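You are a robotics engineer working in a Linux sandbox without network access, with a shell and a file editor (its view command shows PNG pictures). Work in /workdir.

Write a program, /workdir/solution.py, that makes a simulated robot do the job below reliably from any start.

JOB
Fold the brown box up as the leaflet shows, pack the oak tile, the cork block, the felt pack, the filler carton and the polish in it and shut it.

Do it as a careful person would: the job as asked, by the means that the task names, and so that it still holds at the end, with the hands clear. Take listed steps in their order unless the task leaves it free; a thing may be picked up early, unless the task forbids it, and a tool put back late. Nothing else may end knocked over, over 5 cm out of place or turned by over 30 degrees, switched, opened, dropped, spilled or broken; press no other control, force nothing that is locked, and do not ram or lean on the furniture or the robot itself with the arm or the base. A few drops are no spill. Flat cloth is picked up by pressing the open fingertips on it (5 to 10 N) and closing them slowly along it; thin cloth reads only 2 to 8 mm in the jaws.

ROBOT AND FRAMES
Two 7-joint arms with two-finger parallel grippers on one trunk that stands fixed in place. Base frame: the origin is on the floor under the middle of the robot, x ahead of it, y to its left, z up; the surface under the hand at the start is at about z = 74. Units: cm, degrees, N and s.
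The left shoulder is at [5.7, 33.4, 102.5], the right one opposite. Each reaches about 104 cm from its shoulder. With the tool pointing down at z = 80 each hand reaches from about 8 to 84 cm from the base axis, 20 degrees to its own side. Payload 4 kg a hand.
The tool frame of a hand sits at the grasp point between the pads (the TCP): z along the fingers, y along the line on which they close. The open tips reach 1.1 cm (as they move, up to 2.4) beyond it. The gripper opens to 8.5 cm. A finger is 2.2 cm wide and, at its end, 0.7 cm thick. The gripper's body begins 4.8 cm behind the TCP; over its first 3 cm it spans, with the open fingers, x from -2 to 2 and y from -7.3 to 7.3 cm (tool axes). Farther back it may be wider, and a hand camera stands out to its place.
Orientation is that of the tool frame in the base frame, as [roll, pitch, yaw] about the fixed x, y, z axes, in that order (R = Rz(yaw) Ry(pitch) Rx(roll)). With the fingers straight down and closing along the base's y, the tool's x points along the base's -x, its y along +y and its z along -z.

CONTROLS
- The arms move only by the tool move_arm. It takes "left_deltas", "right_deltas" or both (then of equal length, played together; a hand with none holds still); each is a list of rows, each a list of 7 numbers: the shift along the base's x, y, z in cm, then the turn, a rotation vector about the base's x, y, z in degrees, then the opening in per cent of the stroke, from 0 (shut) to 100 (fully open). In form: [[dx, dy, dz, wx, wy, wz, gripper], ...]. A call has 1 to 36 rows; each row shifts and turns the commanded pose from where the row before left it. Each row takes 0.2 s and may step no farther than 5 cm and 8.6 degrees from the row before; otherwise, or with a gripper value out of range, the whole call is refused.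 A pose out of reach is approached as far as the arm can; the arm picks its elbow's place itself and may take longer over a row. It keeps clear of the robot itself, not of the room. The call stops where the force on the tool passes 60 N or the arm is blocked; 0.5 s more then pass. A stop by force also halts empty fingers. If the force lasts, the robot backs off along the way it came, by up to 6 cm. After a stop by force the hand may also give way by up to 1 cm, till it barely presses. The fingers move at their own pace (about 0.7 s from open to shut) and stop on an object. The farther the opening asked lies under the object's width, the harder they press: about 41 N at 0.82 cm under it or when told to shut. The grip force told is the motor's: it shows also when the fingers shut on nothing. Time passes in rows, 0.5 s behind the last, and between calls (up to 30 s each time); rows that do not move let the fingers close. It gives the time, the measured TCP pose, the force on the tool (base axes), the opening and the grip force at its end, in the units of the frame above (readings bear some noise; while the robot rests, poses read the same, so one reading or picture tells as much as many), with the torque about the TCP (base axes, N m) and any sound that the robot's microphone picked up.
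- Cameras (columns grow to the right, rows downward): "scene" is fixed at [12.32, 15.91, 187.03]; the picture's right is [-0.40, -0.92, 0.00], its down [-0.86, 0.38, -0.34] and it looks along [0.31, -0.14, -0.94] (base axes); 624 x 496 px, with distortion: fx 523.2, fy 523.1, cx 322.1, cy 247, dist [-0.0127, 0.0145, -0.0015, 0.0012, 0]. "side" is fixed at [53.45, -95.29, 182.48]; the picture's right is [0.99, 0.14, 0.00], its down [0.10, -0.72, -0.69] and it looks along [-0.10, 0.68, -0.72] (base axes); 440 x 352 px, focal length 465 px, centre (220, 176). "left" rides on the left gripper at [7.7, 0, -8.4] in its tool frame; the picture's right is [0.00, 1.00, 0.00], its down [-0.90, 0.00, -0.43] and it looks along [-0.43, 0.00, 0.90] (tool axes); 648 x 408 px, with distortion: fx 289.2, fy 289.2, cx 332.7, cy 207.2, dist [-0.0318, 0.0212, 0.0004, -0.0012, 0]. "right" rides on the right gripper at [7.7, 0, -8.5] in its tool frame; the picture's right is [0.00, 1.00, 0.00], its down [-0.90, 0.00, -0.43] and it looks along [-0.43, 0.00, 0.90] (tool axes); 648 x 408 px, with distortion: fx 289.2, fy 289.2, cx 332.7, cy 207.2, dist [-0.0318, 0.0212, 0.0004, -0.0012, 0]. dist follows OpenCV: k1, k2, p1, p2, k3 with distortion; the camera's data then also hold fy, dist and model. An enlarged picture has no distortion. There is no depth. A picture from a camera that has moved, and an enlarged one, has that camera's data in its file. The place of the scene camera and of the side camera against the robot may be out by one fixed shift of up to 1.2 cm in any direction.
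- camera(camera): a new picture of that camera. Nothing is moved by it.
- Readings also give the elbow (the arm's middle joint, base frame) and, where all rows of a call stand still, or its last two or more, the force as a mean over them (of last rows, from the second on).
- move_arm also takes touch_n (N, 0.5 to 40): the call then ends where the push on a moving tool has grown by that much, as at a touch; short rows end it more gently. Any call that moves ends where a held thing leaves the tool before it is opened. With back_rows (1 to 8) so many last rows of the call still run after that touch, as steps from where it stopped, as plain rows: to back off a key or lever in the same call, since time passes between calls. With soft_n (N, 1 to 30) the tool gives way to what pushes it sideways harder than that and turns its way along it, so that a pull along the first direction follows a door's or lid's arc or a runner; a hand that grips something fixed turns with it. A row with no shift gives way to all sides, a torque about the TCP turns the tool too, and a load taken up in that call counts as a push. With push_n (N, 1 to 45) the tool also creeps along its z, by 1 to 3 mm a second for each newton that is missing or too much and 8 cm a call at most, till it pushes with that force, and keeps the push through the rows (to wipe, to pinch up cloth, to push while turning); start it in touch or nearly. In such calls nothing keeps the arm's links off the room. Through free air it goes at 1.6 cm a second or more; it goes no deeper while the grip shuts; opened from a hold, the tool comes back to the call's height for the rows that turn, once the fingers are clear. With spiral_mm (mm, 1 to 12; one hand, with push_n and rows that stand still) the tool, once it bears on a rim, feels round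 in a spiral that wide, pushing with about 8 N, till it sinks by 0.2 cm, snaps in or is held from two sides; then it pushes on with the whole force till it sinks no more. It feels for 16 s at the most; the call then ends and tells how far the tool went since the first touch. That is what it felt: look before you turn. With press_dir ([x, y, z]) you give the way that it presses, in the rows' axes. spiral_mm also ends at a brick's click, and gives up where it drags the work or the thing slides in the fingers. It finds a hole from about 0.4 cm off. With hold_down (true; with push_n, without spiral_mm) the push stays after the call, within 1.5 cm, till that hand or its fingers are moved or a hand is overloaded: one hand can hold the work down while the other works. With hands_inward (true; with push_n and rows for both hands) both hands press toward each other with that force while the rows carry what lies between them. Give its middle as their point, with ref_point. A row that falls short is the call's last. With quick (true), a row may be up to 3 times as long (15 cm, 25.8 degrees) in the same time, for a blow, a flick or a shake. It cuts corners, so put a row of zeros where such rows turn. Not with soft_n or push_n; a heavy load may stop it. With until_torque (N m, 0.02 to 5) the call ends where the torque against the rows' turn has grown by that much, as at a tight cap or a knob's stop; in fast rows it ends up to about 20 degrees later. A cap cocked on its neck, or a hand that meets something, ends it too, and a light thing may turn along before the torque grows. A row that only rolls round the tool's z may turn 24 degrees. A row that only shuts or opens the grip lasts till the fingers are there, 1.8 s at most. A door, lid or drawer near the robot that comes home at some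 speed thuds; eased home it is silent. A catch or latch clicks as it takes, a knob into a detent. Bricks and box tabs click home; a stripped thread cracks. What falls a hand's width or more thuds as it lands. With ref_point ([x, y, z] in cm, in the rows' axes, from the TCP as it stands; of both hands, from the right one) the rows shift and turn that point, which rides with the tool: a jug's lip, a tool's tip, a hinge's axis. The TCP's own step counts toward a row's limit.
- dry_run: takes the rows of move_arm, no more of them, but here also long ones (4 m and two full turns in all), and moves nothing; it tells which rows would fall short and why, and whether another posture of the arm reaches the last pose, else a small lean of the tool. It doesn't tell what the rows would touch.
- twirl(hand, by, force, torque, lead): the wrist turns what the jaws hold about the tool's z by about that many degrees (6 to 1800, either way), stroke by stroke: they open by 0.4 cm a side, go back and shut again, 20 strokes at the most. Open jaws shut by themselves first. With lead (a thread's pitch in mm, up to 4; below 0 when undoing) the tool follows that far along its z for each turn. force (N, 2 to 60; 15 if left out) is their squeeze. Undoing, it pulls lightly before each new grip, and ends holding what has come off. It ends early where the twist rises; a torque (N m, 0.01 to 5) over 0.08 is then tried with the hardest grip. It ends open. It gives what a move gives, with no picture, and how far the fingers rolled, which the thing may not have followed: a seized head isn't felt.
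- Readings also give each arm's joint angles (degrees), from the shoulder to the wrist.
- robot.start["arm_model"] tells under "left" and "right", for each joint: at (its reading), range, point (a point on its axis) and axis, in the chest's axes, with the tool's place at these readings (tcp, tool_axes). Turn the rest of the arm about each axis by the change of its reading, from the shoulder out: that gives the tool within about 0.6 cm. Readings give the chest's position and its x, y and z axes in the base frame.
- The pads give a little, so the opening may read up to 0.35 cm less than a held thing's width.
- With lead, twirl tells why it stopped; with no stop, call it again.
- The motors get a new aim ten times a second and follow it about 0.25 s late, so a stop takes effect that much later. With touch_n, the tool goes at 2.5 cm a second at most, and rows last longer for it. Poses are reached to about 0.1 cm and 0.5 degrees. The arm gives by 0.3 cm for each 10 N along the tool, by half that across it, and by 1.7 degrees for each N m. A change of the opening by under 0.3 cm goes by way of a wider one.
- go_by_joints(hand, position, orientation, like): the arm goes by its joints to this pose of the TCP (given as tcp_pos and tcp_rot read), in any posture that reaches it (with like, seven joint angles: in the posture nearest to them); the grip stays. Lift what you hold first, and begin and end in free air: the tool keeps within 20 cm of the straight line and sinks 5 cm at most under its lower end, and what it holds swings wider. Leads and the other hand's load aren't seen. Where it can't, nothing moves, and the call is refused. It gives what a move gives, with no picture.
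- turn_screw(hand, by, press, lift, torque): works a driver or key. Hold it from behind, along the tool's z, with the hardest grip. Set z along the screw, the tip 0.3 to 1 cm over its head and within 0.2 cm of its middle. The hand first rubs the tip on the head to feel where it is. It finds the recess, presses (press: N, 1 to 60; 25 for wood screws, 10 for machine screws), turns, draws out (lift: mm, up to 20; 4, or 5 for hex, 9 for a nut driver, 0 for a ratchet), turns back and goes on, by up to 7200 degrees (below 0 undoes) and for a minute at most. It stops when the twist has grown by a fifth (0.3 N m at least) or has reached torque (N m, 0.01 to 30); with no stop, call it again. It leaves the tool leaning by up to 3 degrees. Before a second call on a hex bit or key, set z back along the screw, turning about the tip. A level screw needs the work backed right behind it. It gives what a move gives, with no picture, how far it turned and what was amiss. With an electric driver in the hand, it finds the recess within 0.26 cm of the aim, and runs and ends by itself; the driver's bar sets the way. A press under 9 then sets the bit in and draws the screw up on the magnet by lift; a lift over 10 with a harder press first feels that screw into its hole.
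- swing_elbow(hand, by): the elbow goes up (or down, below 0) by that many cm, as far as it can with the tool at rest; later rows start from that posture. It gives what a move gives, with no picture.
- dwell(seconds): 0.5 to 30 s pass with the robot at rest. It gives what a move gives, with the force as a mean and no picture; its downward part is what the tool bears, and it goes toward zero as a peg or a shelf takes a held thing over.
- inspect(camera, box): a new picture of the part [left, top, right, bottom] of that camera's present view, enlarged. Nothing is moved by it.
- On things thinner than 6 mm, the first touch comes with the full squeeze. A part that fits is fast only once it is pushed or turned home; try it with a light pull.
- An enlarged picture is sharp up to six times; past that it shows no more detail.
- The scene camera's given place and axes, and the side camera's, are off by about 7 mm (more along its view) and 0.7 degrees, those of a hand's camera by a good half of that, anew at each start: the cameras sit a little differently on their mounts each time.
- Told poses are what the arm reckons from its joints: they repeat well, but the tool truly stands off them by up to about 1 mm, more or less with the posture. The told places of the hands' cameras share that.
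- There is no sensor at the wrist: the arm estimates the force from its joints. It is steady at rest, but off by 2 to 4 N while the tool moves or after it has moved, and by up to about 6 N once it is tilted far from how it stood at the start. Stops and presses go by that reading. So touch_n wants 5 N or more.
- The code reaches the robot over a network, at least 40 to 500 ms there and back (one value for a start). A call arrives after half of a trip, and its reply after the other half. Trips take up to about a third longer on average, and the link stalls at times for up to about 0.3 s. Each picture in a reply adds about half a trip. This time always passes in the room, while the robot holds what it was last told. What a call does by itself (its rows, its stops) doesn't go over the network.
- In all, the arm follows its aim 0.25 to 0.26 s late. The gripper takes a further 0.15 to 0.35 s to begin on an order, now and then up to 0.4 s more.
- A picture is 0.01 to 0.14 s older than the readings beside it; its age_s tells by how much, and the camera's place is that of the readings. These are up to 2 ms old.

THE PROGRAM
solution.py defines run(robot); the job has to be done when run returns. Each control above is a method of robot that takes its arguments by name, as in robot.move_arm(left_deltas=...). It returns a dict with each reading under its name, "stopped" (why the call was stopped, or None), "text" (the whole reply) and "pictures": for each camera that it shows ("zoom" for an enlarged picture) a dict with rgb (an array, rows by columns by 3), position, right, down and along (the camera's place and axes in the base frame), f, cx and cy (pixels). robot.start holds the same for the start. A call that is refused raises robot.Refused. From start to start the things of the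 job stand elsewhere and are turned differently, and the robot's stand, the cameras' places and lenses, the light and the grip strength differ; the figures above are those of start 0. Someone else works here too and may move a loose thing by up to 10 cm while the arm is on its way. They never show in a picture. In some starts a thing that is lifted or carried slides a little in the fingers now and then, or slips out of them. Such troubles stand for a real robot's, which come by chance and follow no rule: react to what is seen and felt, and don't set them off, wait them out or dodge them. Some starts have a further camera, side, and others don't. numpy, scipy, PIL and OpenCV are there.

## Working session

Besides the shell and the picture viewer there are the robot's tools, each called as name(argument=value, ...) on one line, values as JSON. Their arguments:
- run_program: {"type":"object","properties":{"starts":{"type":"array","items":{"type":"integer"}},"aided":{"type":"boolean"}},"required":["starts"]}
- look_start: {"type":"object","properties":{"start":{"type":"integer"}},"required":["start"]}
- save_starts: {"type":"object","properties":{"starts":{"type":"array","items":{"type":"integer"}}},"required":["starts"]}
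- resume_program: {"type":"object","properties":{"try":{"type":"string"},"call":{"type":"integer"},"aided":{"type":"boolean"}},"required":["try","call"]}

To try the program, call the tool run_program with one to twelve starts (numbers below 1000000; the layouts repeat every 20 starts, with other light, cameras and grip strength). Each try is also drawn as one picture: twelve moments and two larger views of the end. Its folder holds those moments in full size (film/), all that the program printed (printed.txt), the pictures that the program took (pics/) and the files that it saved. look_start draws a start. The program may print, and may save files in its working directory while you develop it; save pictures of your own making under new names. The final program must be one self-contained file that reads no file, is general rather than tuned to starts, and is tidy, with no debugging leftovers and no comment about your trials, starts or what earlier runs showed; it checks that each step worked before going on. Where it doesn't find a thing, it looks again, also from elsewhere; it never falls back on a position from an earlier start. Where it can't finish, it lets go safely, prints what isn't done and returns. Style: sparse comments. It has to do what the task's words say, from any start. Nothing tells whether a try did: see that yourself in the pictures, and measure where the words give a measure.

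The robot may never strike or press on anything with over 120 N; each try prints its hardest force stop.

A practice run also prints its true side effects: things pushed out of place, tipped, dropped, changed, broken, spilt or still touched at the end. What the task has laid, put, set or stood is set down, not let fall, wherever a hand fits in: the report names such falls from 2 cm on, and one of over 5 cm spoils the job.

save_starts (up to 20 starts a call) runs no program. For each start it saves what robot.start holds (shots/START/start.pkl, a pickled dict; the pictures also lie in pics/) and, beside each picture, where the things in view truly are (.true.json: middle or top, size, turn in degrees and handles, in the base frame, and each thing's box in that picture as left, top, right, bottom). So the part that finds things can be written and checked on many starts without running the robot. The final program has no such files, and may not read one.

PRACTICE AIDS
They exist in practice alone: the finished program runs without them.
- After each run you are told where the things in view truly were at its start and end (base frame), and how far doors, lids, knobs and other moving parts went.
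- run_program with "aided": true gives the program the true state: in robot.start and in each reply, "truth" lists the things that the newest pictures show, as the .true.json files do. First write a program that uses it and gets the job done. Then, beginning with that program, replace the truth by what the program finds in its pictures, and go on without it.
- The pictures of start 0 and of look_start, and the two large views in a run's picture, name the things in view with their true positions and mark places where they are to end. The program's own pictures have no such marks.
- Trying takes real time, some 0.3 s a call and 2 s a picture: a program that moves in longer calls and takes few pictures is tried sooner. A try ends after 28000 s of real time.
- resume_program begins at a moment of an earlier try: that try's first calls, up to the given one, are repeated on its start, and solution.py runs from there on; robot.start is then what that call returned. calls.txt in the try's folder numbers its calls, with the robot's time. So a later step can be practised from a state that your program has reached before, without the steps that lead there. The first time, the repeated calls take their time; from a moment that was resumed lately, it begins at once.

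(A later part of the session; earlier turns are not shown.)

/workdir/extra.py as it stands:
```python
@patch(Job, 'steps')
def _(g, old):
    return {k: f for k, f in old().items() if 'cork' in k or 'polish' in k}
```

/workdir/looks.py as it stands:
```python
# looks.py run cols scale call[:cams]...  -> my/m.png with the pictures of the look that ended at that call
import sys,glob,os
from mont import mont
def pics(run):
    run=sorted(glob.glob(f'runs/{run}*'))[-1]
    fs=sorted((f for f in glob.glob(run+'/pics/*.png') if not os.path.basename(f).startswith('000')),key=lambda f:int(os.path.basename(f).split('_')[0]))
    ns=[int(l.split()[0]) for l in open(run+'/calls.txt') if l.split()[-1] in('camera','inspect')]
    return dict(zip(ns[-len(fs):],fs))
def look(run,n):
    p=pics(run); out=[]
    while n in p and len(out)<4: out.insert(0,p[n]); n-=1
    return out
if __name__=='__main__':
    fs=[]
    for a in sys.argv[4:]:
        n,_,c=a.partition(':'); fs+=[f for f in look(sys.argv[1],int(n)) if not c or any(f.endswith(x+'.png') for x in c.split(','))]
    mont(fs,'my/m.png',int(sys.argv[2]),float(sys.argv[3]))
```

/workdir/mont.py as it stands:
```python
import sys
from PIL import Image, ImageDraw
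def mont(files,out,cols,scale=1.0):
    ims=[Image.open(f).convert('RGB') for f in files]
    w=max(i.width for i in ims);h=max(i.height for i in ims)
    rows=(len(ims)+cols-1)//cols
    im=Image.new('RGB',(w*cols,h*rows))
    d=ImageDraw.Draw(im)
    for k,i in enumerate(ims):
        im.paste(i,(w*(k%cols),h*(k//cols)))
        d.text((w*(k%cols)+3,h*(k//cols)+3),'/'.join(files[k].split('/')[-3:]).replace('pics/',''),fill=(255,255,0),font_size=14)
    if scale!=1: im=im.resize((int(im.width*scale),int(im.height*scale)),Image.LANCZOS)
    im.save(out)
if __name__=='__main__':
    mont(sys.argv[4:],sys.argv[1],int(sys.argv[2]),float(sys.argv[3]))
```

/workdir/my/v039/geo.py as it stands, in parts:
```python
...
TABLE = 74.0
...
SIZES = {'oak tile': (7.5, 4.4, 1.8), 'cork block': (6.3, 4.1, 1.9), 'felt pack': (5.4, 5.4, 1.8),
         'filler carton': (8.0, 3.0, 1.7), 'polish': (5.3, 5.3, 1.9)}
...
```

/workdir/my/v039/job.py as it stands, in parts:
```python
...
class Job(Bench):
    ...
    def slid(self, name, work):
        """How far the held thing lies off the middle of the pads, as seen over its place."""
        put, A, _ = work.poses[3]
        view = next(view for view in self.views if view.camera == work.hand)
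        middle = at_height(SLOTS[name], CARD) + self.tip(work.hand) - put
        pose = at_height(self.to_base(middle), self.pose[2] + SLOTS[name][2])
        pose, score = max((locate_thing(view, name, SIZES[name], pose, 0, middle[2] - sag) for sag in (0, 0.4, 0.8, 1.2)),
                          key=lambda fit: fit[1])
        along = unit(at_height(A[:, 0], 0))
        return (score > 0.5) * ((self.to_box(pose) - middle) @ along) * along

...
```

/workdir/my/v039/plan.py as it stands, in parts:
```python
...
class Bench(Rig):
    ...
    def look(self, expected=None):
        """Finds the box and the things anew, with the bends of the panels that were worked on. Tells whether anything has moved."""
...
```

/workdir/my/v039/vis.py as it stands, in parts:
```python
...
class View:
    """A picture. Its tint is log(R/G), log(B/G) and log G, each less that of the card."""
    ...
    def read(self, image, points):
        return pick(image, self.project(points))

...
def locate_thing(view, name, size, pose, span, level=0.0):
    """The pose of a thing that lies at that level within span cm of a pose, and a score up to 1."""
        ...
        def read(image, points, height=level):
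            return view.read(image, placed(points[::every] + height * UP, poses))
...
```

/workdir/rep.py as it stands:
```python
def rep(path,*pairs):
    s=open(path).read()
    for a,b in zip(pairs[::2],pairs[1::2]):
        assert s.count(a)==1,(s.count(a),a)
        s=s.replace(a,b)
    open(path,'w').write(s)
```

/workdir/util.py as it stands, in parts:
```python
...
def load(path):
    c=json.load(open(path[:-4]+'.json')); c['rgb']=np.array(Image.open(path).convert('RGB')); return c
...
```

```bash
cd /workdir; cut -c1-150 runs/040*/log.txt | grep -v "plan\|rise\|elbow"
```

```text
== 0 find the box #0 t0
 #1 t7 travel l:[0.1,21.9,17.9] F[0,-2,-0] r:[0,-10,18.1] F[1,-1,0] box[0.7,1.2,0.5,0] 
 survey #7 err[-0,-0.1,-0.4] cor[0,-0.7,-0.1]
 offsets scene[-0.8,0.1,0.8,0.8,0.2,-0.1] right[-0.2,-0.2,0.4,0.1,0.2,0.1] left[-0.1,-0.2,1,-0.2,-0.1,-0.3] side[-0.3,0.2,-0.8,-0,-0.2,0.4]
== 1 pack the cork block #7 t11
 #8 t34 travel l:[-18.9,42,6.1] F[0,-2,0] w6.33/0 r:[0,-26.1,18] F[-0,1,0] box[-0,0.1,0.4,0] 
 look #13 err[-0,-0.1,-0.4]
 #14 t42 pick_up l:[-19,42.5,2.6] F[-1,-1,1] w6.33/0 
 #15 t44 pick_up l:[-19,42.5,0.1] F[-1,-1,2] w6.33/0 
 #16 t47 pick_up l:[-19,42.5,0.1] F[0,-0,1] w4.20/41 
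 #18 t53 travel l:[-0.1,-3.5,7.4] F[1,-0,0] w4.20/41 r:[0,-26.1,18] F[-2,0,1] 
 look #22 err[-0,-0.1,-0.5]
 slid [-0,-0.1,-0] true [-0,0.1,0] tilt 0
 #23 t58 put_in l:[-0.1,-3.3,3.4] F[0,-2,1] w4.20/41 
STOP #24 stopped in row 9 (left hand): the force on the tool changed by as much as was asked; the commanded pose now lies on the row's line, as far al
 #24 t61 put_in l:[-0.1,-3.2,0.4] F[-0,-2,-0] w4.20/41 
 #25 t63 put_in l:[-0.1,-3.2,0.4] F[-0,-2,-1] w4.76/0 
 #26 t64 put_in l:[-0.1,-3.3,3.5] F[1,-0,-2] w4.76/0 
 look #31 err[-0,-0.1,-0.5]
== 2 pack the polish #31 t66
 #32 t78 travel l:[0,22.1,17.9] F[1,-2,-1] r:[-5.2,-29.3,5.9] F[-0,-1,1] w7.53/0 
 look #37 err[-0,-0.1,-0.5]
 #38 t86 pick_up r:[-5.1,-29,2.4] F[-1,1,-1] w7.53/0 
 #39 t88 pick_up r:[-5.1,-29,-0.1] F[1,1,0] w7.53/0 
 #40 t90 pick_up r:[-5.1,-29.1,-0.1] F[1,1,0] w5.32/33 
 #42 t96 travel l:[-0,22,18] F[2,-1,-0] r:[5.5,-3.2,7.2] F[1,-1,-1] w5.32/32 
 look #47 err[0,-0.1,-0.5] no-fel no-fil
 slid [-1.3,-0,-0] true [-0.1,-0,-0] tilt 1
 #48 t103 put_in r:[6.8,-3.2,3.2] F[0,-0,-1] w5.32/32 
STOP #49 stopped in row 9 (right hand): the force on the tool changed by as much as was asked; the commanded pose now lies on the row's line, as far a
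 #49 t106 put_in r:[6.8,-3.2,0.2] F[-0,-0,1] w5.32/32 
 #50 t108 put_in r:[6.8,-3.2,0.2] F[-0,0,0] w6.09/0 
 #51 t110 put_in r:[6.8,-3.2,3.3] F[-0,1,-0] w6.09/0 
 look #56 err[0,-0.1,-0.5] no-fil
TROUBLE #56 it is not in its place
 #57 t117 let_go l:[0,22,21] F[1,-1,0] 
 #58 t118 let_go r:[6.9,-3.2,15.1] F[1,0,1] w6.09/0 
 look #62 err[0,-0.1,-0.5] no-fil
 #63 t126 travel l:[6,22,17.9] F[-0,-2,0] r:[6.9,-3.3,6.2] F[1,0,1] w7.56/0 
 look #67 err[0,-0.1,-0.5] no-fel no-fil
 #68 t132 pick_up r:[6.5,-3.1,2.7] F[1,0,-0] w7.56/0 
 #69 t134 pick_up r:[6.6,-3.1,0.2] F[0,-0,0] w7.56/0 
 #70 t136 pick_up r:[6.6,-3.1,0.3] F[-1,-0,3] w5.35/33 
 #72 t140 travel l:[6,22,17.9] F[0,-1,1] r:[5.6,-3.2,7.2] F[0,-2,0] w5.35/33 
 look #76 err[-0,-0.1,-0.5] no-fel no-fil
 slid [-0.5,-0,-0] true [0.2,-0,-0.1] tilt 0
 #77 t145 put_in r:[6.1,-3.2,3.2] F[-0,-2,-1] w5.35/33 
STOP #78 stopped in row 9 (right hand): the force on the tool changed by as much as was asked; the commanded pose now lies on the row's line, as far a
 #78 t148 put_in r:[6.1,-3.1,0.3] F[0,-1,1] w5.35/33 
 #79 t150 put_in r:[6.1,-3.1,0.3] F[0,-1,0] w5.98/0 
 #80 t151 put_in r:[6.1,-3.2,3.3] F[-0,-1,-1] w5.98/0 
 look #85 err[-0,-0.1,-0.5] no-fil
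DONE #85 t153 cpu35
```

```bash
cd /workdir; python3 looks.py 040 3 0.7 22:left 47:right 76:right
```

```text
(no output)
```

View /workdir/my/m.png

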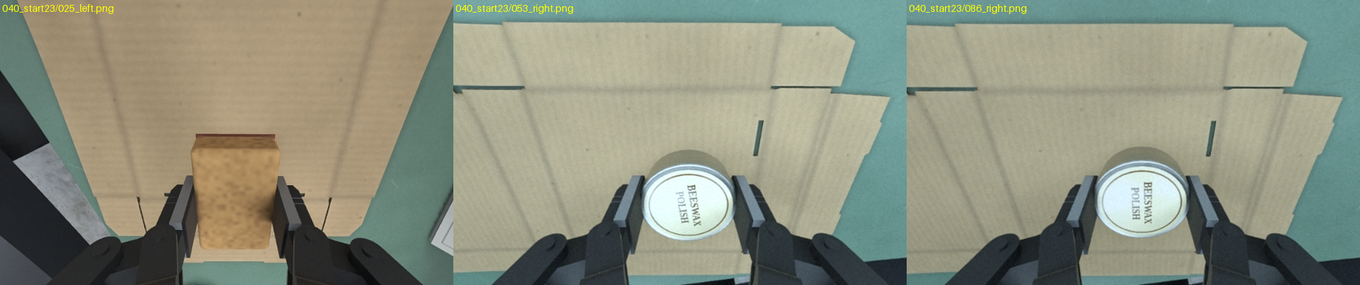

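```bash
cd /workdir && rm extra.py && python3 - <<'E'
from rep import rep
rep('job.py',"""        pose, score = max((locate_thing(view, name, SIZES[name], pose, 0, middle[2] - sag) for sag in (0, 0.4, 0.8, 1.2)),
                          key=lambda fit: fit[1])
""","""        pose, score = locate_thing(view, name, SIZES[name], pose, 0, middle[2])
""")
E
cat > my/t7.py <<'E'
import sys; sys.path.insert(0,'.')
exec(open('geo.py').read()+open('vis.py').read())
from util import load,pickle
import looks
L={n:(pickle.loads(s),pickle.loads(t)) for n,s,t in pickle.load(open('runs/040_start23/looks.pkl','rb'))}
for n,cam,name in ((22,'left','cork block'),(47,'right','polish'),(76,'right','polish')):
    S,T=L[n]; f=[f for f in looks.look('040',n) if cam in f][0]; v=View(cam,load(f),S['offsets']); t=T[name]
    p=np.array(t['centre'][:2]+[t['yaw']]); q,sc=locate_thing(v,name,SIZES[name],p,0,t['centre'][2]-TABLE-SIZES[name][2]/2); print(name,(q-p).round(2),round(sc,2))
E
python3 my/t7.py; python3 mk.py 99 && cp geo.py vis.py rig.py plan.py job.py my/v039/
```

```text
cork block [-0.16 -0.2  -0.67] 0.99
polish [-0.07  0.51 -0.33] 0.43
polish [-0.2   0.07 -1.  ] 0.55
```

run_program(starts=[24,25,30,33,34,35], aided=true)

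```text
start 24: the program ran to its end; ended at 431 s after 220 calls; force stops 0; side effects: none; picture: runs/041_start24/film.png
truly, at the start (base frame, cm): brown box middle [55.8, -6.0, 74.1], turned -26.0 degrees; oak tile middle [43.6, 18.3, 74.9], turned 84.0 degrees; brown box inside top [55.9, -5.9, 74.3], turned -26.0 degrees; cork block middle [53.4, 37.4, 74.9], turned 115.0 degrees; felt pack middle [45.6, -49.2, 74.9], turned -32.0 degrees; filler carton middle [54.7, -48.2, 74.8], turned -94.0 degrees; polish middle [43.9, -38.6, 74.9], turned 126.0 degrees; brown box left back ear middle [50.2, 11.2, 74.1], turned to 0.0 degrees (shut 90.0, open 0.0); brown box left lid wing middle [56.8, 22.5, 74.1], turned to 0.0 degrees (shut 90.0, open 0.0); brown box back wall middle [61.6, 5.8, 74.1], turned to -0.0 degrees (shut 90.0, open 0.0); brown box lid middle [67.1, 17.1, 74.1], turned to 0.0 degrees (shut 90.0, open 0.0); brown box left side middle [44.5, -0.5, 74.1], turned to 0.0 degrees (shut 90.0, open 0.0); brown box inner wall middle [47.6, -22.8, 74.1], turned to 0.0 degrees (shut 90.0, open 0.0); brown box wall top middle [48.8, -20.3, 74.1], turned to 0.0 degrees (shut 90.0, open 0.0); brown box front wall middle [50.1, -17.8, 74.1], turned to -0.0 degrees (shut 90.0, open 0.0); brown box lid flap middle [72.4, 28.0, 74.1], turned to 0.0 degrees (shut 90.0, open 0.0)
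truly, at the end (base frame, cm): brown box middle [56.2, -5.8, 74.1], turned -26.0 degrees; oak tile middle [43.6, 18.3, 74.9], turned 84.0 degrees; brown box inside top [56.2, -5.6, 74.3], turned -26.0 degrees; cork block middle [53.4, 37.4, 74.9], turned 115.0 degrees; felt pack middle [45.6, -49.2, 74.9], turned -32.0 degrees; filler carton middle [54.7, -48.2, 74.8], turned -94.0 degrees; polish middle [43.9, -38.6, 74.9], turned 126.0 degrees; brown box inner wall middle [50.1, -18.1, 78.6], turned to 21.9 degrees (shut 90.0, open 0.0); brown box wall top middle [49.5, -19.4, 76.3], turned to 81.1 degrees (shut 90.0, open 0.0); brown box front wall middle [50.5, -17.4, 75.1], turned to 21.4 degrees (shut 90.0, open 0.0); brown box left front ear middle [45.1, -11.7, 76.7], turned to 93.4 degrees (shut 90.0, open 0.0); brown box left back ear middle [53.9, 6.7, 76.7], turned to 92.7 degrees (shut 90.0, open 0.0); brown box right front ear middle [58.3, -18.1, 76.7], turned to 93.8 degrees (shut 90.0, open 0.0); brown box right back ear middle [67.5, 0.2, 76.7], turned to 89.1 degrees (shut 90.0, open 0.0); brown box back wall middle [61.9, 6.0, 74.2], turned to 0.1 degrees (shut 90.0, open 0.0); brown box left side middle [46.9, -1.3, 76.6], turned to 87.2 degrees (shut 90.0, open 0.0)
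truly, parts that move: brown box left back ear turns from 90 (shut) to 0 (open) degrees: 0 at the start, -75.5 to 164.3 on the way, 92.7 at the end; brown box left lid wing turns from 90 (shut) to 0 (open) degrees: 0 at the start, 0 to 0 on the way, 0 at the end; brown box back wall turns from 90 (shut) to 0 (open) degrees: -0 at the start, -0 to 2.7 on the way, 0.1 at the end; brown box lid turns from 90 (shut) to 0 (open) degrees: 0 at the start, -0.1 to 2.8 on the way, -0.1 at the end; brown box left side turns from 90 (shut) to 0 (open) degrees: 0 at the start, 0 to 159.9 on the way, 87.2 at the end; brown box inner wall turns from 90 (shut) to 0 (open) degrees: 0 at the start, -1.3 to 54 on the way, 21.9 at the end; brown box wall top turns from 90 (shut) to 0 (open) degrees: 0 at the start, 0 to 139.7 on the way, 81.1 at the end; brown box front wall turns from 90 (shut) to 0 (open) degrees: -0 at the start, -0 to 90.6 on the way, 21.4 at the end
Could not lock the front wall: stopped in row 8 (right hand): the held thing left the tool; the commanded pose is now the measured one
Could not lock the front wall: the front wall is bent by only 10 degrees
Could not lock the front wall: the front wall is bent by only 11 degrees
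Could not lock the front wall: the front wall is bent by only 21 degrees
FAILED lock the front wall

start 25: the program ran to its end; ended at 639 s after 374 calls; force stops 0; side effects: none; picture: runs/041_start25/film.png
truly, at the start (base frame, cm): brown box middle [40.1, -16.7, 74.1], turned -19.0 degrees; oak tile middle [71.5, 20.8, 74.9], turned 163.0 degrees; brown box inside top [40.2, -16.5, 74.3], turned -19.0 degrees; cork block middle [42.8, 38.4, 74.9], turned 48.0 degrees; felt pack middle [43.6, -49.9, 74.9], turned 147.0 degrees; filler carton middle [53.1, -53.1, 74.8], turned 173.0 degrees; polish middle [27.5, -43.5, 74.9], turned -50.0 degrees; brown box right front ear middle [47.8, -33.3, 74.1], turned to -0.0 degrees (shut 90.0, open 0.0); brown box inner wall middle [34.1, -34.4, 74.1], turned to 0.0 degrees (shut 90.0, open 0.0); brown box wall top middle [35.0, -31.8, 74.1], turned to 0.0 degrees (shut 90.0, open 0.0); brown box front wall middle [35.9, -29.1, 74.1], turned to -0.0 degrees (shut 90.0, open 0.0); brown box right side middle [52.1, -20.8, 74.1], turned to 0.0 degrees (shut 90.0, open 0.0); leaflet middle [74.4, -22.2, 87.3], turned -98.0 degrees; brown box left back ear middle [32.4, -0.3, 74.1], turned to 0.0 degrees (shut 90.0, open 0.0); brown box back wall middle [44.4, -4.3, 74.1], turned to -0.0 degrees (shut 90.0, open 0.0); brown box left lid wing middle [37.5, 11.7, 74.1], turned to 0.0 degrees (shut 90.0, open 0.0)
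truly, at the end (base frame, cm): brown box inside top [42.3, -16.4, 74.3], turned -13.0 degrees; brown box wall top middle [39.9, -26.7, 79.0], turned to 94.8 degrees (shut 90.0, open 0.0); brown box lid flap middle [40.1, -25.9, 76.9], turned to 87.0 degrees (shut 90.0, open 0.0); brown box front wall middle [39.8, -27.0, 76.6], turned to 89.4 degrees (shut 90.0, open 0.0); brown box inner wall middle [40.0, -26.3, 76.6], turned to 84.3 degrees (shut 90.0, open 0.0); brown box lid middle [42.4, -15.9, 79.0], turned to 92.6 degrees (shut 90.0, open 0.0); brown box back wall middle [44.6, -6.1, 76.6], turned to 87.7 degrees (shut 90.0, open 0.0); brown box left front ear middle [27.1, -24.9, 76.6], turned to -67.6 degrees (shut 90.0, open 0.0); brown box left lid wing middle [32.9, -14.1, 77.0], turned to 91.7 degrees (shut 90.0, open 0.0); brown box right lid wing middle [51.6, -18.4, 77.1], turned to 94.9 degrees (shut 90.0, open 0.0); brown box left side middle [32.3, -14.3, 76.6], turned to 89.3 degrees (shut 90.0, open 0.0); brown box right side middle [52.1, -18.9, 76.6], turned to 90.8 degrees (shut 90.0, open 0.0); leaflet middle [74.4, -22.2, 87.3], turned -98.0 degrees
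truly, parts that move: brown box right front ear turns from 90 (shut) to 0 (open) degrees: -0 at the start, -75.9 to 164.7 on the way, 89.6 at the end; brown box inner wall turns from 90 (shut) to 0 (open) degrees: 0 at the start, -0.8 to 109.3 on the way, 84.3 at the end; brown box wall top turns from 90 (shut) to 0 (open) degrees: 0 at the start, 0 to 99 on the way, 94.8 at the end; brown box front wall turns from 90 (shut) to 0 (open) degrees: -0 at the start, -0 to 90.5 on the way, 89.4 at the end; brown box right side turns from 90 (shut) to 0 (open) degrees: 0 at the start, 0 to 160.1 on the way, 90.8 at the end; brown box left back ear turns from 90 (shut) to 0 (open) degrees: 0 at the start, -74.4 to 165.3 on the way, 91.5 at the end; brown box back wall turns from 90 (shut) to 0 (open) degrees: -0 at the start, -0.2 to 90.8 on the way, 87.7 at the end; brown box left lid wing turns from 90 (shut) to 0 (open) degrees: 0 at the start, 0 to 154.9 on the way, 91.7 at the end
DONE #374 t637 cpu96

start 30: the program ran to its end; ended at 830 s after 471 calls; force stops 0; side effects: none; picture: runs/041_start30/film.png
truly, at the start (base frame, cm): brown box middle [62.4, -5.6, 74.1], turned -16.0 degrees; oak tile middle [71.0, 39.7, 74.9], turned 44.0 degrees; brown box inside top [62.5, -5.5, 74.3], turned -16.0 degrees; cork block middle [57.6, 42.8, 74.9], turned -31.0 degrees; felt pack middle [62.8, -36.8, 74.9], turned 60.0 degrees; filler carton middle [73.9, -32.9, 74.8], turned -37.0 degrees; polish middle [53.1, -33.4, 74.9], turned -148.0 degrees; brown box left back ear middle [54.0, 10.4, 74.1], turned to 0.0 degrees (shut 90.0, open 0.0); brown box inner wall middle [57.2, -23.5, 74.1], turned to 0.0 degrees (shut 90.0, open 0.0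); brown box left front ear middle [46.6, -14.8, 74.1], turned to -0.0 degrees (shut 90.0, open 0.0); brown box wall top middle [58.0, -20.9, 74.1], turned to 0.0 degrees (shut 90.0, open 0.0); brown box front wall middle [58.8, -18.2, 74.1], turned to -0.0 degrees (shut 90.0, open 0.0); brown box left side middle [50.3, -2.1, 74.1], turned to 0.0 degrees (shut 90.0, open 0.0); brown box left lid wing middle [58.6, 22.6, 74.1], turned to 0.0 degrees (shut 90.0, open 0.0); brown box back wall middle [66.1, 7.0, 74.1], turned to -0.0 degrees (shut 90.0, open 0.0); brown box right front ear middle [70.8, -21.9, 74.1], turned to -0.0 degrees (shut 90.0, open 0.0)
truly, at the end (base frame, cm): brown box wall top middle [59.3, -15.5, 79.0], turned to 94.3 degrees (shut 90.0, open 0.0); brown box lid flap middle [59.6, -14.7, 76.9], turned to 86.7 degrees (shut 90.0, open 0.0); brown box front wall middle [59.3, -15.9, 76.6], turned to 89.5 degrees (shut 90.0, open 0.0); brown box inner wall middle [59.4, -15.2, 76.6], turned to 84.9 degrees (shut 90.0, open 0.0); brown box lid middle [62.3, -4.9, 79.0], turned to 92.9 degrees (shut 90.0, open 0.0); brown box back wall middle [64.9, 4.8, 76.6], turned to 87.4 degrees (shut 90.0, open 0.0); brown box left lid wing middle [52.8, -2.6, 77.0], turned to 90.0 degrees (shut 90.0, open 0.0); brown box right lid wing middle [71.4, -7.7, 77.0], turned to 94.2 degrees (shut 90.0, open 0.0); brown box left side middle [52.3, -2.9, 76.6], turned to 90.4 degrees (shut 90.0, open 0.0); brown box right side middle [71.8, -8.2, 76.6], turned to 91.4 degrees (shut 90.0, open 0.0); leaflet middle [94.4, -6.2, 87.3], turned -96.0 degrees
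truly, parts that move: brown box left back ear turns from 90 (shut) to 0 (open) degrees: 0 at the start, -72.4 to 164.8 on the way, 89.5 at the end; brown box inner wall turns from 90 (shut) to 0 (open) degrees: 0 at the start, -0.7 to 108.7 on the way, 84.9 at the end; brown box left front ear turns from 90 (shut) to 0 (open) degrees: -0 at the start, -72.5 to 161.4 on the way, 89.6 at the end; brown box wall top turns from 90 (shut) to 0 (open) degrees: 0 at the start, 0 to 98.3 on the way, 94.3 at the end; brown box front wall turns from 90 (shut) to 0 (open) degrees: -0 at the start, -0 to 90.6 on the way, 89.5 at the end; brown box left side turns from 90 (shut) to 0 (open) degrees: 0 at the start, 0 to 159 on the way, 90.4 at the end; brown box left lid wing turns from 90 (shut) to 0 (open) degrees: 0 at the start, 0 to 154 on the way, 90 at the end; brown box back wall turns from 90 (shut) to 0 (open) degrees: -0 at the start, -0.2 to 90.6 on the way, 87.4 at the end
Could not fold the far wing up: the far wing is bent by only 0 degrees
Could not fold the far wing up: the far wing is bent by only 0 degrees
Could not fold the far wing up: the far wing is bent by only 0 degrees
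Could not pack the oak tile: stopped in row 9 (left hand): the held thing left the tool; the commanded pose is now the measured one
DONE #471 t829 cpu126

start 33: the program ran to its end; ended at 360 s after 224 calls; force stops 0; side effects: none; picture: runs/041_start33/film.png
truly, at the start (base frame, cm): brown box middle [56.8, -22.0, 74.1], turned -23.0 degrees; oak tile middle [78.6, 31.0, 74.9], turned -145.0 degrees; brown box inside top [56.9, -21.8, 74.3], turned -23.0 degrees; cork block middle [50.7, 23.3, 74.9], turned -89.0 degrees; felt pack middle [53.1, -52.0, 74.9], turned 128.0 degrees; filler carton middle [77.1, -52.7, 74.8], turned -96.0 degrees; polish middle [42.9, -43.3, 74.9], turned -112.0 degrees; brown box inner wall middle [49.6, -39.2, 74.1], turned to 0.0 degrees (shut 90.0, open 0.0); brown box wall top middle [50.7, -36.6, 74.1], turned to 0.0 degrees (shut 90.0, open 0.0); brown box front wall middle [51.7, -34.1, 74.1], turned to -0.0 degrees (shut 90.0, open 0.0); brown box left lid wing middle [56.1, 6.6, 74.1], turned to 0.0 degrees (shut 90.0, open 0.0); brown box left back ear middle [50.2, -5.0, 74.1], turned to 0.0 degrees (shut 90.0, open 0.0); brown box right front ear middle [63.3, -39.0, 74.1], turned to -0.0 degrees (shut 90.0, open 0.0); brown box lid middle [66.7, 1.8, 74.1], turned to 0.0 degrees (shut 90.0, open 0.0); brown box back wall middle [61.9, -9.8, 74.1], turned to -0.0 degrees (shut 90.0, open 0.0); brown box left front ear middle [40.1, -29.3, 74.1], turned to -0.0 degrees (shut 90.0, open 0.0)
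truly, at the end (base frame, cm): brown box middle [54.4, -27.1, 74.1], turned -22.0 degrees; oak tile middle [78.6, 31.0, 74.9], turned -145.0 degrees; brown box inside top [54.5, -26.9, 74.3], turned -22.0 degrees; cork block middle [50.7, 23.3, 74.9], turned -89.0 degrees; felt pack middle [53.1, -52.0, 74.9], turned 128.0 degrees; filler carton middle [77.1, -52.7, 74.8], turned -96.0 degrees; polish middle [42.9, -43.3, 74.9], turned -112.0 degrees; brown box inner wall middle [49.2, -40.0, 78.4], turned to 20.6 degrees (shut 90.0, open 0.0); brown box left back ear middle [51.3, -14.8, 76.7], turned to 92.4 degrees (shut 90.0, open 0.0); brown box wall top middle [48.7, -41.2, 76.0], turned to 83.1 degrees (shut 90.0, open 0.0); brown box left front ear middle [43.8, -33.9, 76.7], turned to 91.3 degrees (shut 90.0, open 0.0); brown box front wall middle [49.6, -39.2, 74.9], turned to 18.2 degrees (shut 90.0, open 0.0); brown box right back ear middle [65.2, -20.3, 76.7], turned to 89.2 degrees (shut 90.0, open 0.0); brown box right front ear middle [57.4, -39.3, 76.7], turned to 92.6 degrees (shut 90.0, open 0.0); brown box back wall middle [59.3, -14.9, 74.2], turned to 0.1 degrees (shut 90.0, open 0.0); brown box left side middle [44.9, -23.3, 76.6], turned to 88.2 degrees (shut 90.0, open 0.0)
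truly, parts that move: brown box inner wall turns from 90 (shut) to 0 (open) degrees: 0 at the start, -1 to 55.7 on the way, 20.6 at the end; brown box wall top turns from 90 (shut) to 0 (open) degrees: 0 at the start, 0 to 141.3 on the way, 83.1 at the end; brown box front wall turns from 90 (shut) to 0 (open) degrees: -0 at the start, -0 to 90.6 on the way, 18.2 at the end; brown box left lid wing turns from 90 (shut) to 0 (open) degrees: 0 at the start, 0 to 0.1 on the way, 0.1 at the end; brown box left back ear turns from 90 (shut) to 0 (open) degrees: 0 at the start, -74.3 to 164.6 on the way, 92.4 at the end; brown box right front ear turns from 90 (shut) to 0 (open) degrees: -0 at the start, -76.2 to 163.5 on the way, 92.6 at the end; brown box lid turns from 90 (shut) to 0 (open) degrees: 0 at the start, -0.1 to 2.4 on the way, -0.1 at the end; brown box back wall turns from 90 (shut) to 0 (open) degrees: -0 at the start, -0 to 2.2 on the way, 0.1 at the end
Could not lock the front wall: stopped in row 8 (right hand): the held thing left the tool; the commanded pose is now the measured one
Could not lock the front wall: the front wall is bent by only 28 degrees
Could not lock the front wall: the front wall is bent by only 27 degrees
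Could not lock the front wall: the front wall is bent by only 29 degrees
FAILED lock the front wall

start 34: the program ran to its end; ended at 542 s after 318 calls; force stops 1, the hardest at 60 N; side effects: none; picture: runs/041_start34/film.png
truly, at the start (base frame, cm): brown box middle [48.5, -9.9, 74.1], turned 16.0 degrees; oak tile middle [58.6, 31.9, 74.9], turned -96.0 degrees; brown box inside top [48.5, -9.7, 74.3], turned 16.0 degrees; cork block middle [68.1, 46.8, 74.9], turned -129.0 degrees; felt pack middle [37.5, -38.5, 74.9], turned 123.0 degrees; filler carton middle [51.2, -45.3, 74.8], turned 49.0 degrees; polish middle [31.9, -28.2, 74.9], turned -105.0 degrees; brown box right lid wing middle [52.4, 18.4, 74.1], turned to 0.0 degrees (shut 90.0, open 0.0); brown box wall top middle [53.0, -25.1, 74.1], turned to -0.0 degrees (shut 90.0, open 0.0); brown box inner wall middle [53.8, -27.8, 74.1], turned to 0.0 degrees (shut 90.0, open 0.0); brown box front wall middle [52.2, -22.5, 74.1], turned to -0.0 degrees (shut 90.0, open 0.0); brown box left front ear middle [40.2, -26.1, 74.1], turned to -0.0 degrees (shut 90.0, open 0.0); brown box lid middle [41.3, 14.8, 74.1], turned to 0.0 degrees (shut 90.0, open 0.0); brown box right back ear middle [56.9, 6.2, 74.1], turned to 0.0 degrees (shut 90.0, open 0.0); brown box lid flap middle [37.9, 26.5, 74.1], turned to 0.0 degrees (shut 90.0, open 0.0); brown box back wall middle [44.8, 2.7, 74.1], turned to -0.0 degrees (shut 90.0, open 0.0)
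truly, at the end (base frame, cm): brown box middle [48.5, -11.5, 74.1], turned 16.0 degrees; oak tile middle [58.6, 31.9, 74.9], turned -96.0 degrees; brown box inside top [48.5, -11.3, 74.3], turned 16.0 degrees; cork block middle [68.1, 46.8, 74.9], turned -129.0 degrees; felt pack middle [37.5, -38.5, 74.9], turned 123.0 degrees; filler carton middle [51.2, -45.3, 74.8], turned 49.0 degrees; polish middle [31.9, -28.2, 74.9], turned -105.0 degrees; brown box inner wall middle [52.3, -24.6, 78.6], turned to 18.1 degrees (shut 90.0, open 0.0); brown box wall top middle [52.7, -26.0, 76.3], turned to 85.2 degrees (shut 90.0, open 0.0); brown box left front ear middle [44.3, -23.2, 76.6], turned to 92.9 degrees (shut 90.0, open 0.0); brown box front wall middle [52.1, -23.9, 75.0], turned to 21.1 degrees (shut 90.0, open 0.0); brown box right back ear middle [52.9, 0.4, 76.6], turned to 91.3 degrees (shut 90.0, open 0.0); brown box right front ear middle [58.3, -19.3, 76.6], turned to 92.8 degrees (shut 90.0, open 0.0); brown box left back ear middle [38.6, -3.7, 76.6], turned to 92.3 degrees (shut 90.0, open 0.0); brown box back wall middle [44.9, 1.2, 74.2], turned to 0.1 degrees (shut 90.0, open 0.0); brown box right side middle [58.3, -8.7, 76.6], turned to 89.2 degrees (shut 90.0, open 0.0)
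truly, parts that move: brown box right lid wing turns from 90 (shut) to 0 (open) degrees: 0 at the start, 0 to 0 on the way, 0 at the end; brown box wall top turns from 90 (shut) to 0 (open) degrees: -0 at the start, -0 to 144.4 on the way, 85.2 at the end; brown box inner wall turns from 90 (shut) to 0 (open) degrees: 0 at the start, -0.8 to 53.4 on the way, 18.1 at the end; brown box front wall turns from 90 (shut) to 0 (open) degrees: -0 at the start, -0 to 90.6 on the way, 21.1 at the end; brown box left front ear turns from 90 (shut) to 0 (open) degrees: -0 at the start, -75.6 to 163.7 on the way, 92.9 at the end; brown box lid turns from 90 (shut) to 0 (open) degrees: 0 at the start, -0.1 to 2.5 on the way, -0.1 at the end; brown box right back ear turns from 90 (shut) to 0 (open) degrees: 0 at the start, -75.7 to 162 on the way, 91.3 at the end; brown box lid flap turns from 90 (shut) to 0 (open) degrees: 0 at the start, 0 to 0 on the way, 0 at the end
Could not find the box: the box blank is not to be found
Could not find the box: the box blank is not to be found
Could not find the box: the box blank is not to be found
Could not lock the front wall: stopped in row 8 (right hand): the held thing left the tool; the commanded pose is now the measured one
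Could not lock the front wall: stopped in row 8 (left hand): the force on the tool passed its limit at 60 N (the readings are from after the stop); the commanded pose is now the measured one
Could not lock the front wall: the front wall is bent by only 28 degrees
Could not lock the front wall: the front wall is bent by only 25 degrees
FAILED lock the front wall

start 35: the program ran to its end; ended at 667 s after 418 calls; force stops 0; side effects: none; picture: runs/041_start35/film.png
truly, at the start (base frame, cm): brown box middle [60.5, 4.5, 74.1], turned -15.0 degrees; oak tile middle [85.9, 46.9, 74.9], turned 46.0 degrees; brown box inside top [60.5, 4.7, 74.3], turned -15.0 degrees; cork block middle [59.5, 51.7, 74.9], turned -89.0 degrees; felt pack middle [54.6, -23.1, 74.9], turned 157.0 degrees; filler carton middle [77.0, -35.9, 74.8], turned 171.0 degrees; polish middle [52.5, -37.7, 74.9], turned 100.0 degrees; brown box left back ear middle [51.7, 20.4, 74.1], turned to 0.0 degrees (shut 90.0, open 0.0); brown box left lid wing middle [56.0, 32.7, 74.1], turned to 0.0 degrees (shut 90.0, open 0.0); brown box left side middle [48.3, 7.8, 74.1], turned to 0.0 degrees (shut 90.0, open 0.0); brown box back wall middle [63.9, 17.2, 74.1], turned to -0.0 degrees (shut 90.0, open 0.0); brown box lid middle [67.1, 29.4, 74.1], turned to 0.0 degrees (shut 90.0, open 0.0); brown box inner wall middle [55.7, -13.5, 74.1], turned to 0.0 degrees (shut 90.0, open 0.0); brown box wall top middle [56.4, -10.9, 74.1], turned to 0.0 degrees (shut 90.0, open 0.0); brown box front wall middle [57.1, -8.2, 74.1], turned to -0.0 degrees (shut 90.0, open 0.0); brown box lid flap middle [70.2, 41.1, 74.1], turned to 0.0 degrees (shut 90.0, open 0.0)
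truly, at the end (base frame, cm): brown box wall top middle [57.7, -5.4, 79.0], turned to 91.3 degrees (shut 90.0, open 0.0); brown box lid flap middle [57.9, -4.6, 76.9], turned to 86.7 degrees (shut 90.0, open 0.0); brown box inner wall middle [57.8, -5.0, 76.6], turned to 87.8 degrees (shut 90.0, open 0.0); brown box front wall middle [57.6, -5.7, 76.6], turned to 89.4 degrees (shut 90.0, open 0.0); brown box lid middle [60.6, 5.3, 79.0], turned to 92.9 degrees (shut 90.0, open 0.0); brown box back wall middle [63.2, 15.0, 76.6], turned to 87.4 degrees (shut 90.0, open 0.0); brown box left lid wing middle [51.2, 7.5, 77.0], turned to 90.5 degrees (shut 90.0, open 0.0); brown box right lid wing middle [69.8, 2.5, 77.0], turned to 92.3 degrees (shut 90.0, open 0.0); brown box left side middle [50.6, 7.3, 76.6], turned to 89.9 degrees (shut 90.0, open 0.0); brown box right side middle [70.2, 2.0, 76.6], turned to 89.8 degrees (shut 90.0, open 0.0); leaflet middle [94.0, -6.4, 87.3], turned -101.0 degrees
truly, parts that move: brown box left back ear turns from 90 (shut) to 0 (open) degrees: 0 at the start, -74.7 to 163.1 on the way, 89.4 at the end; brown box left lid wing turns from 90 (shut) to 0 (open) degrees: 0 at the start, 0 to 154.8 on the way, 90.5 at the end; brown box left side turns from 90 (shut) to 0 (open) degrees: 0 at the start, -0.1 to 159.7 on the way, 89.9 at the end; brown box back wall turns from 90 (shut) to 0 (open) degrees: -0 at the start, -0.2 to 90.6 on the way, 87.4 at the end; brown box lid turns from 90 (shut) to 0 (open) degrees: 0 at the start, -1.7 to 92.9 on the way, 92.9 at the end; brown box inner wall turns from 90 (shut) to 0 (open) degrees: 0 at the start, -0.8 to 109.6 on the way, 87.8 at the end; brown box wall top turns from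 90 (shut) to 0 (open) degrees: 0 at the start, 0 to 95.5 on the way, 91.3 at the end; brown box front wall turns from 90 (shut) to 0 (open) degrees: -0 at the start, -0 to 90.6 on the way, 89.4 at the end
Could not fold the near side up: the near side is bent by only 0 degrees
Could not fold the near side up: the near side is bent by only 0 degrees
DONE #418 t666 cpu105
```

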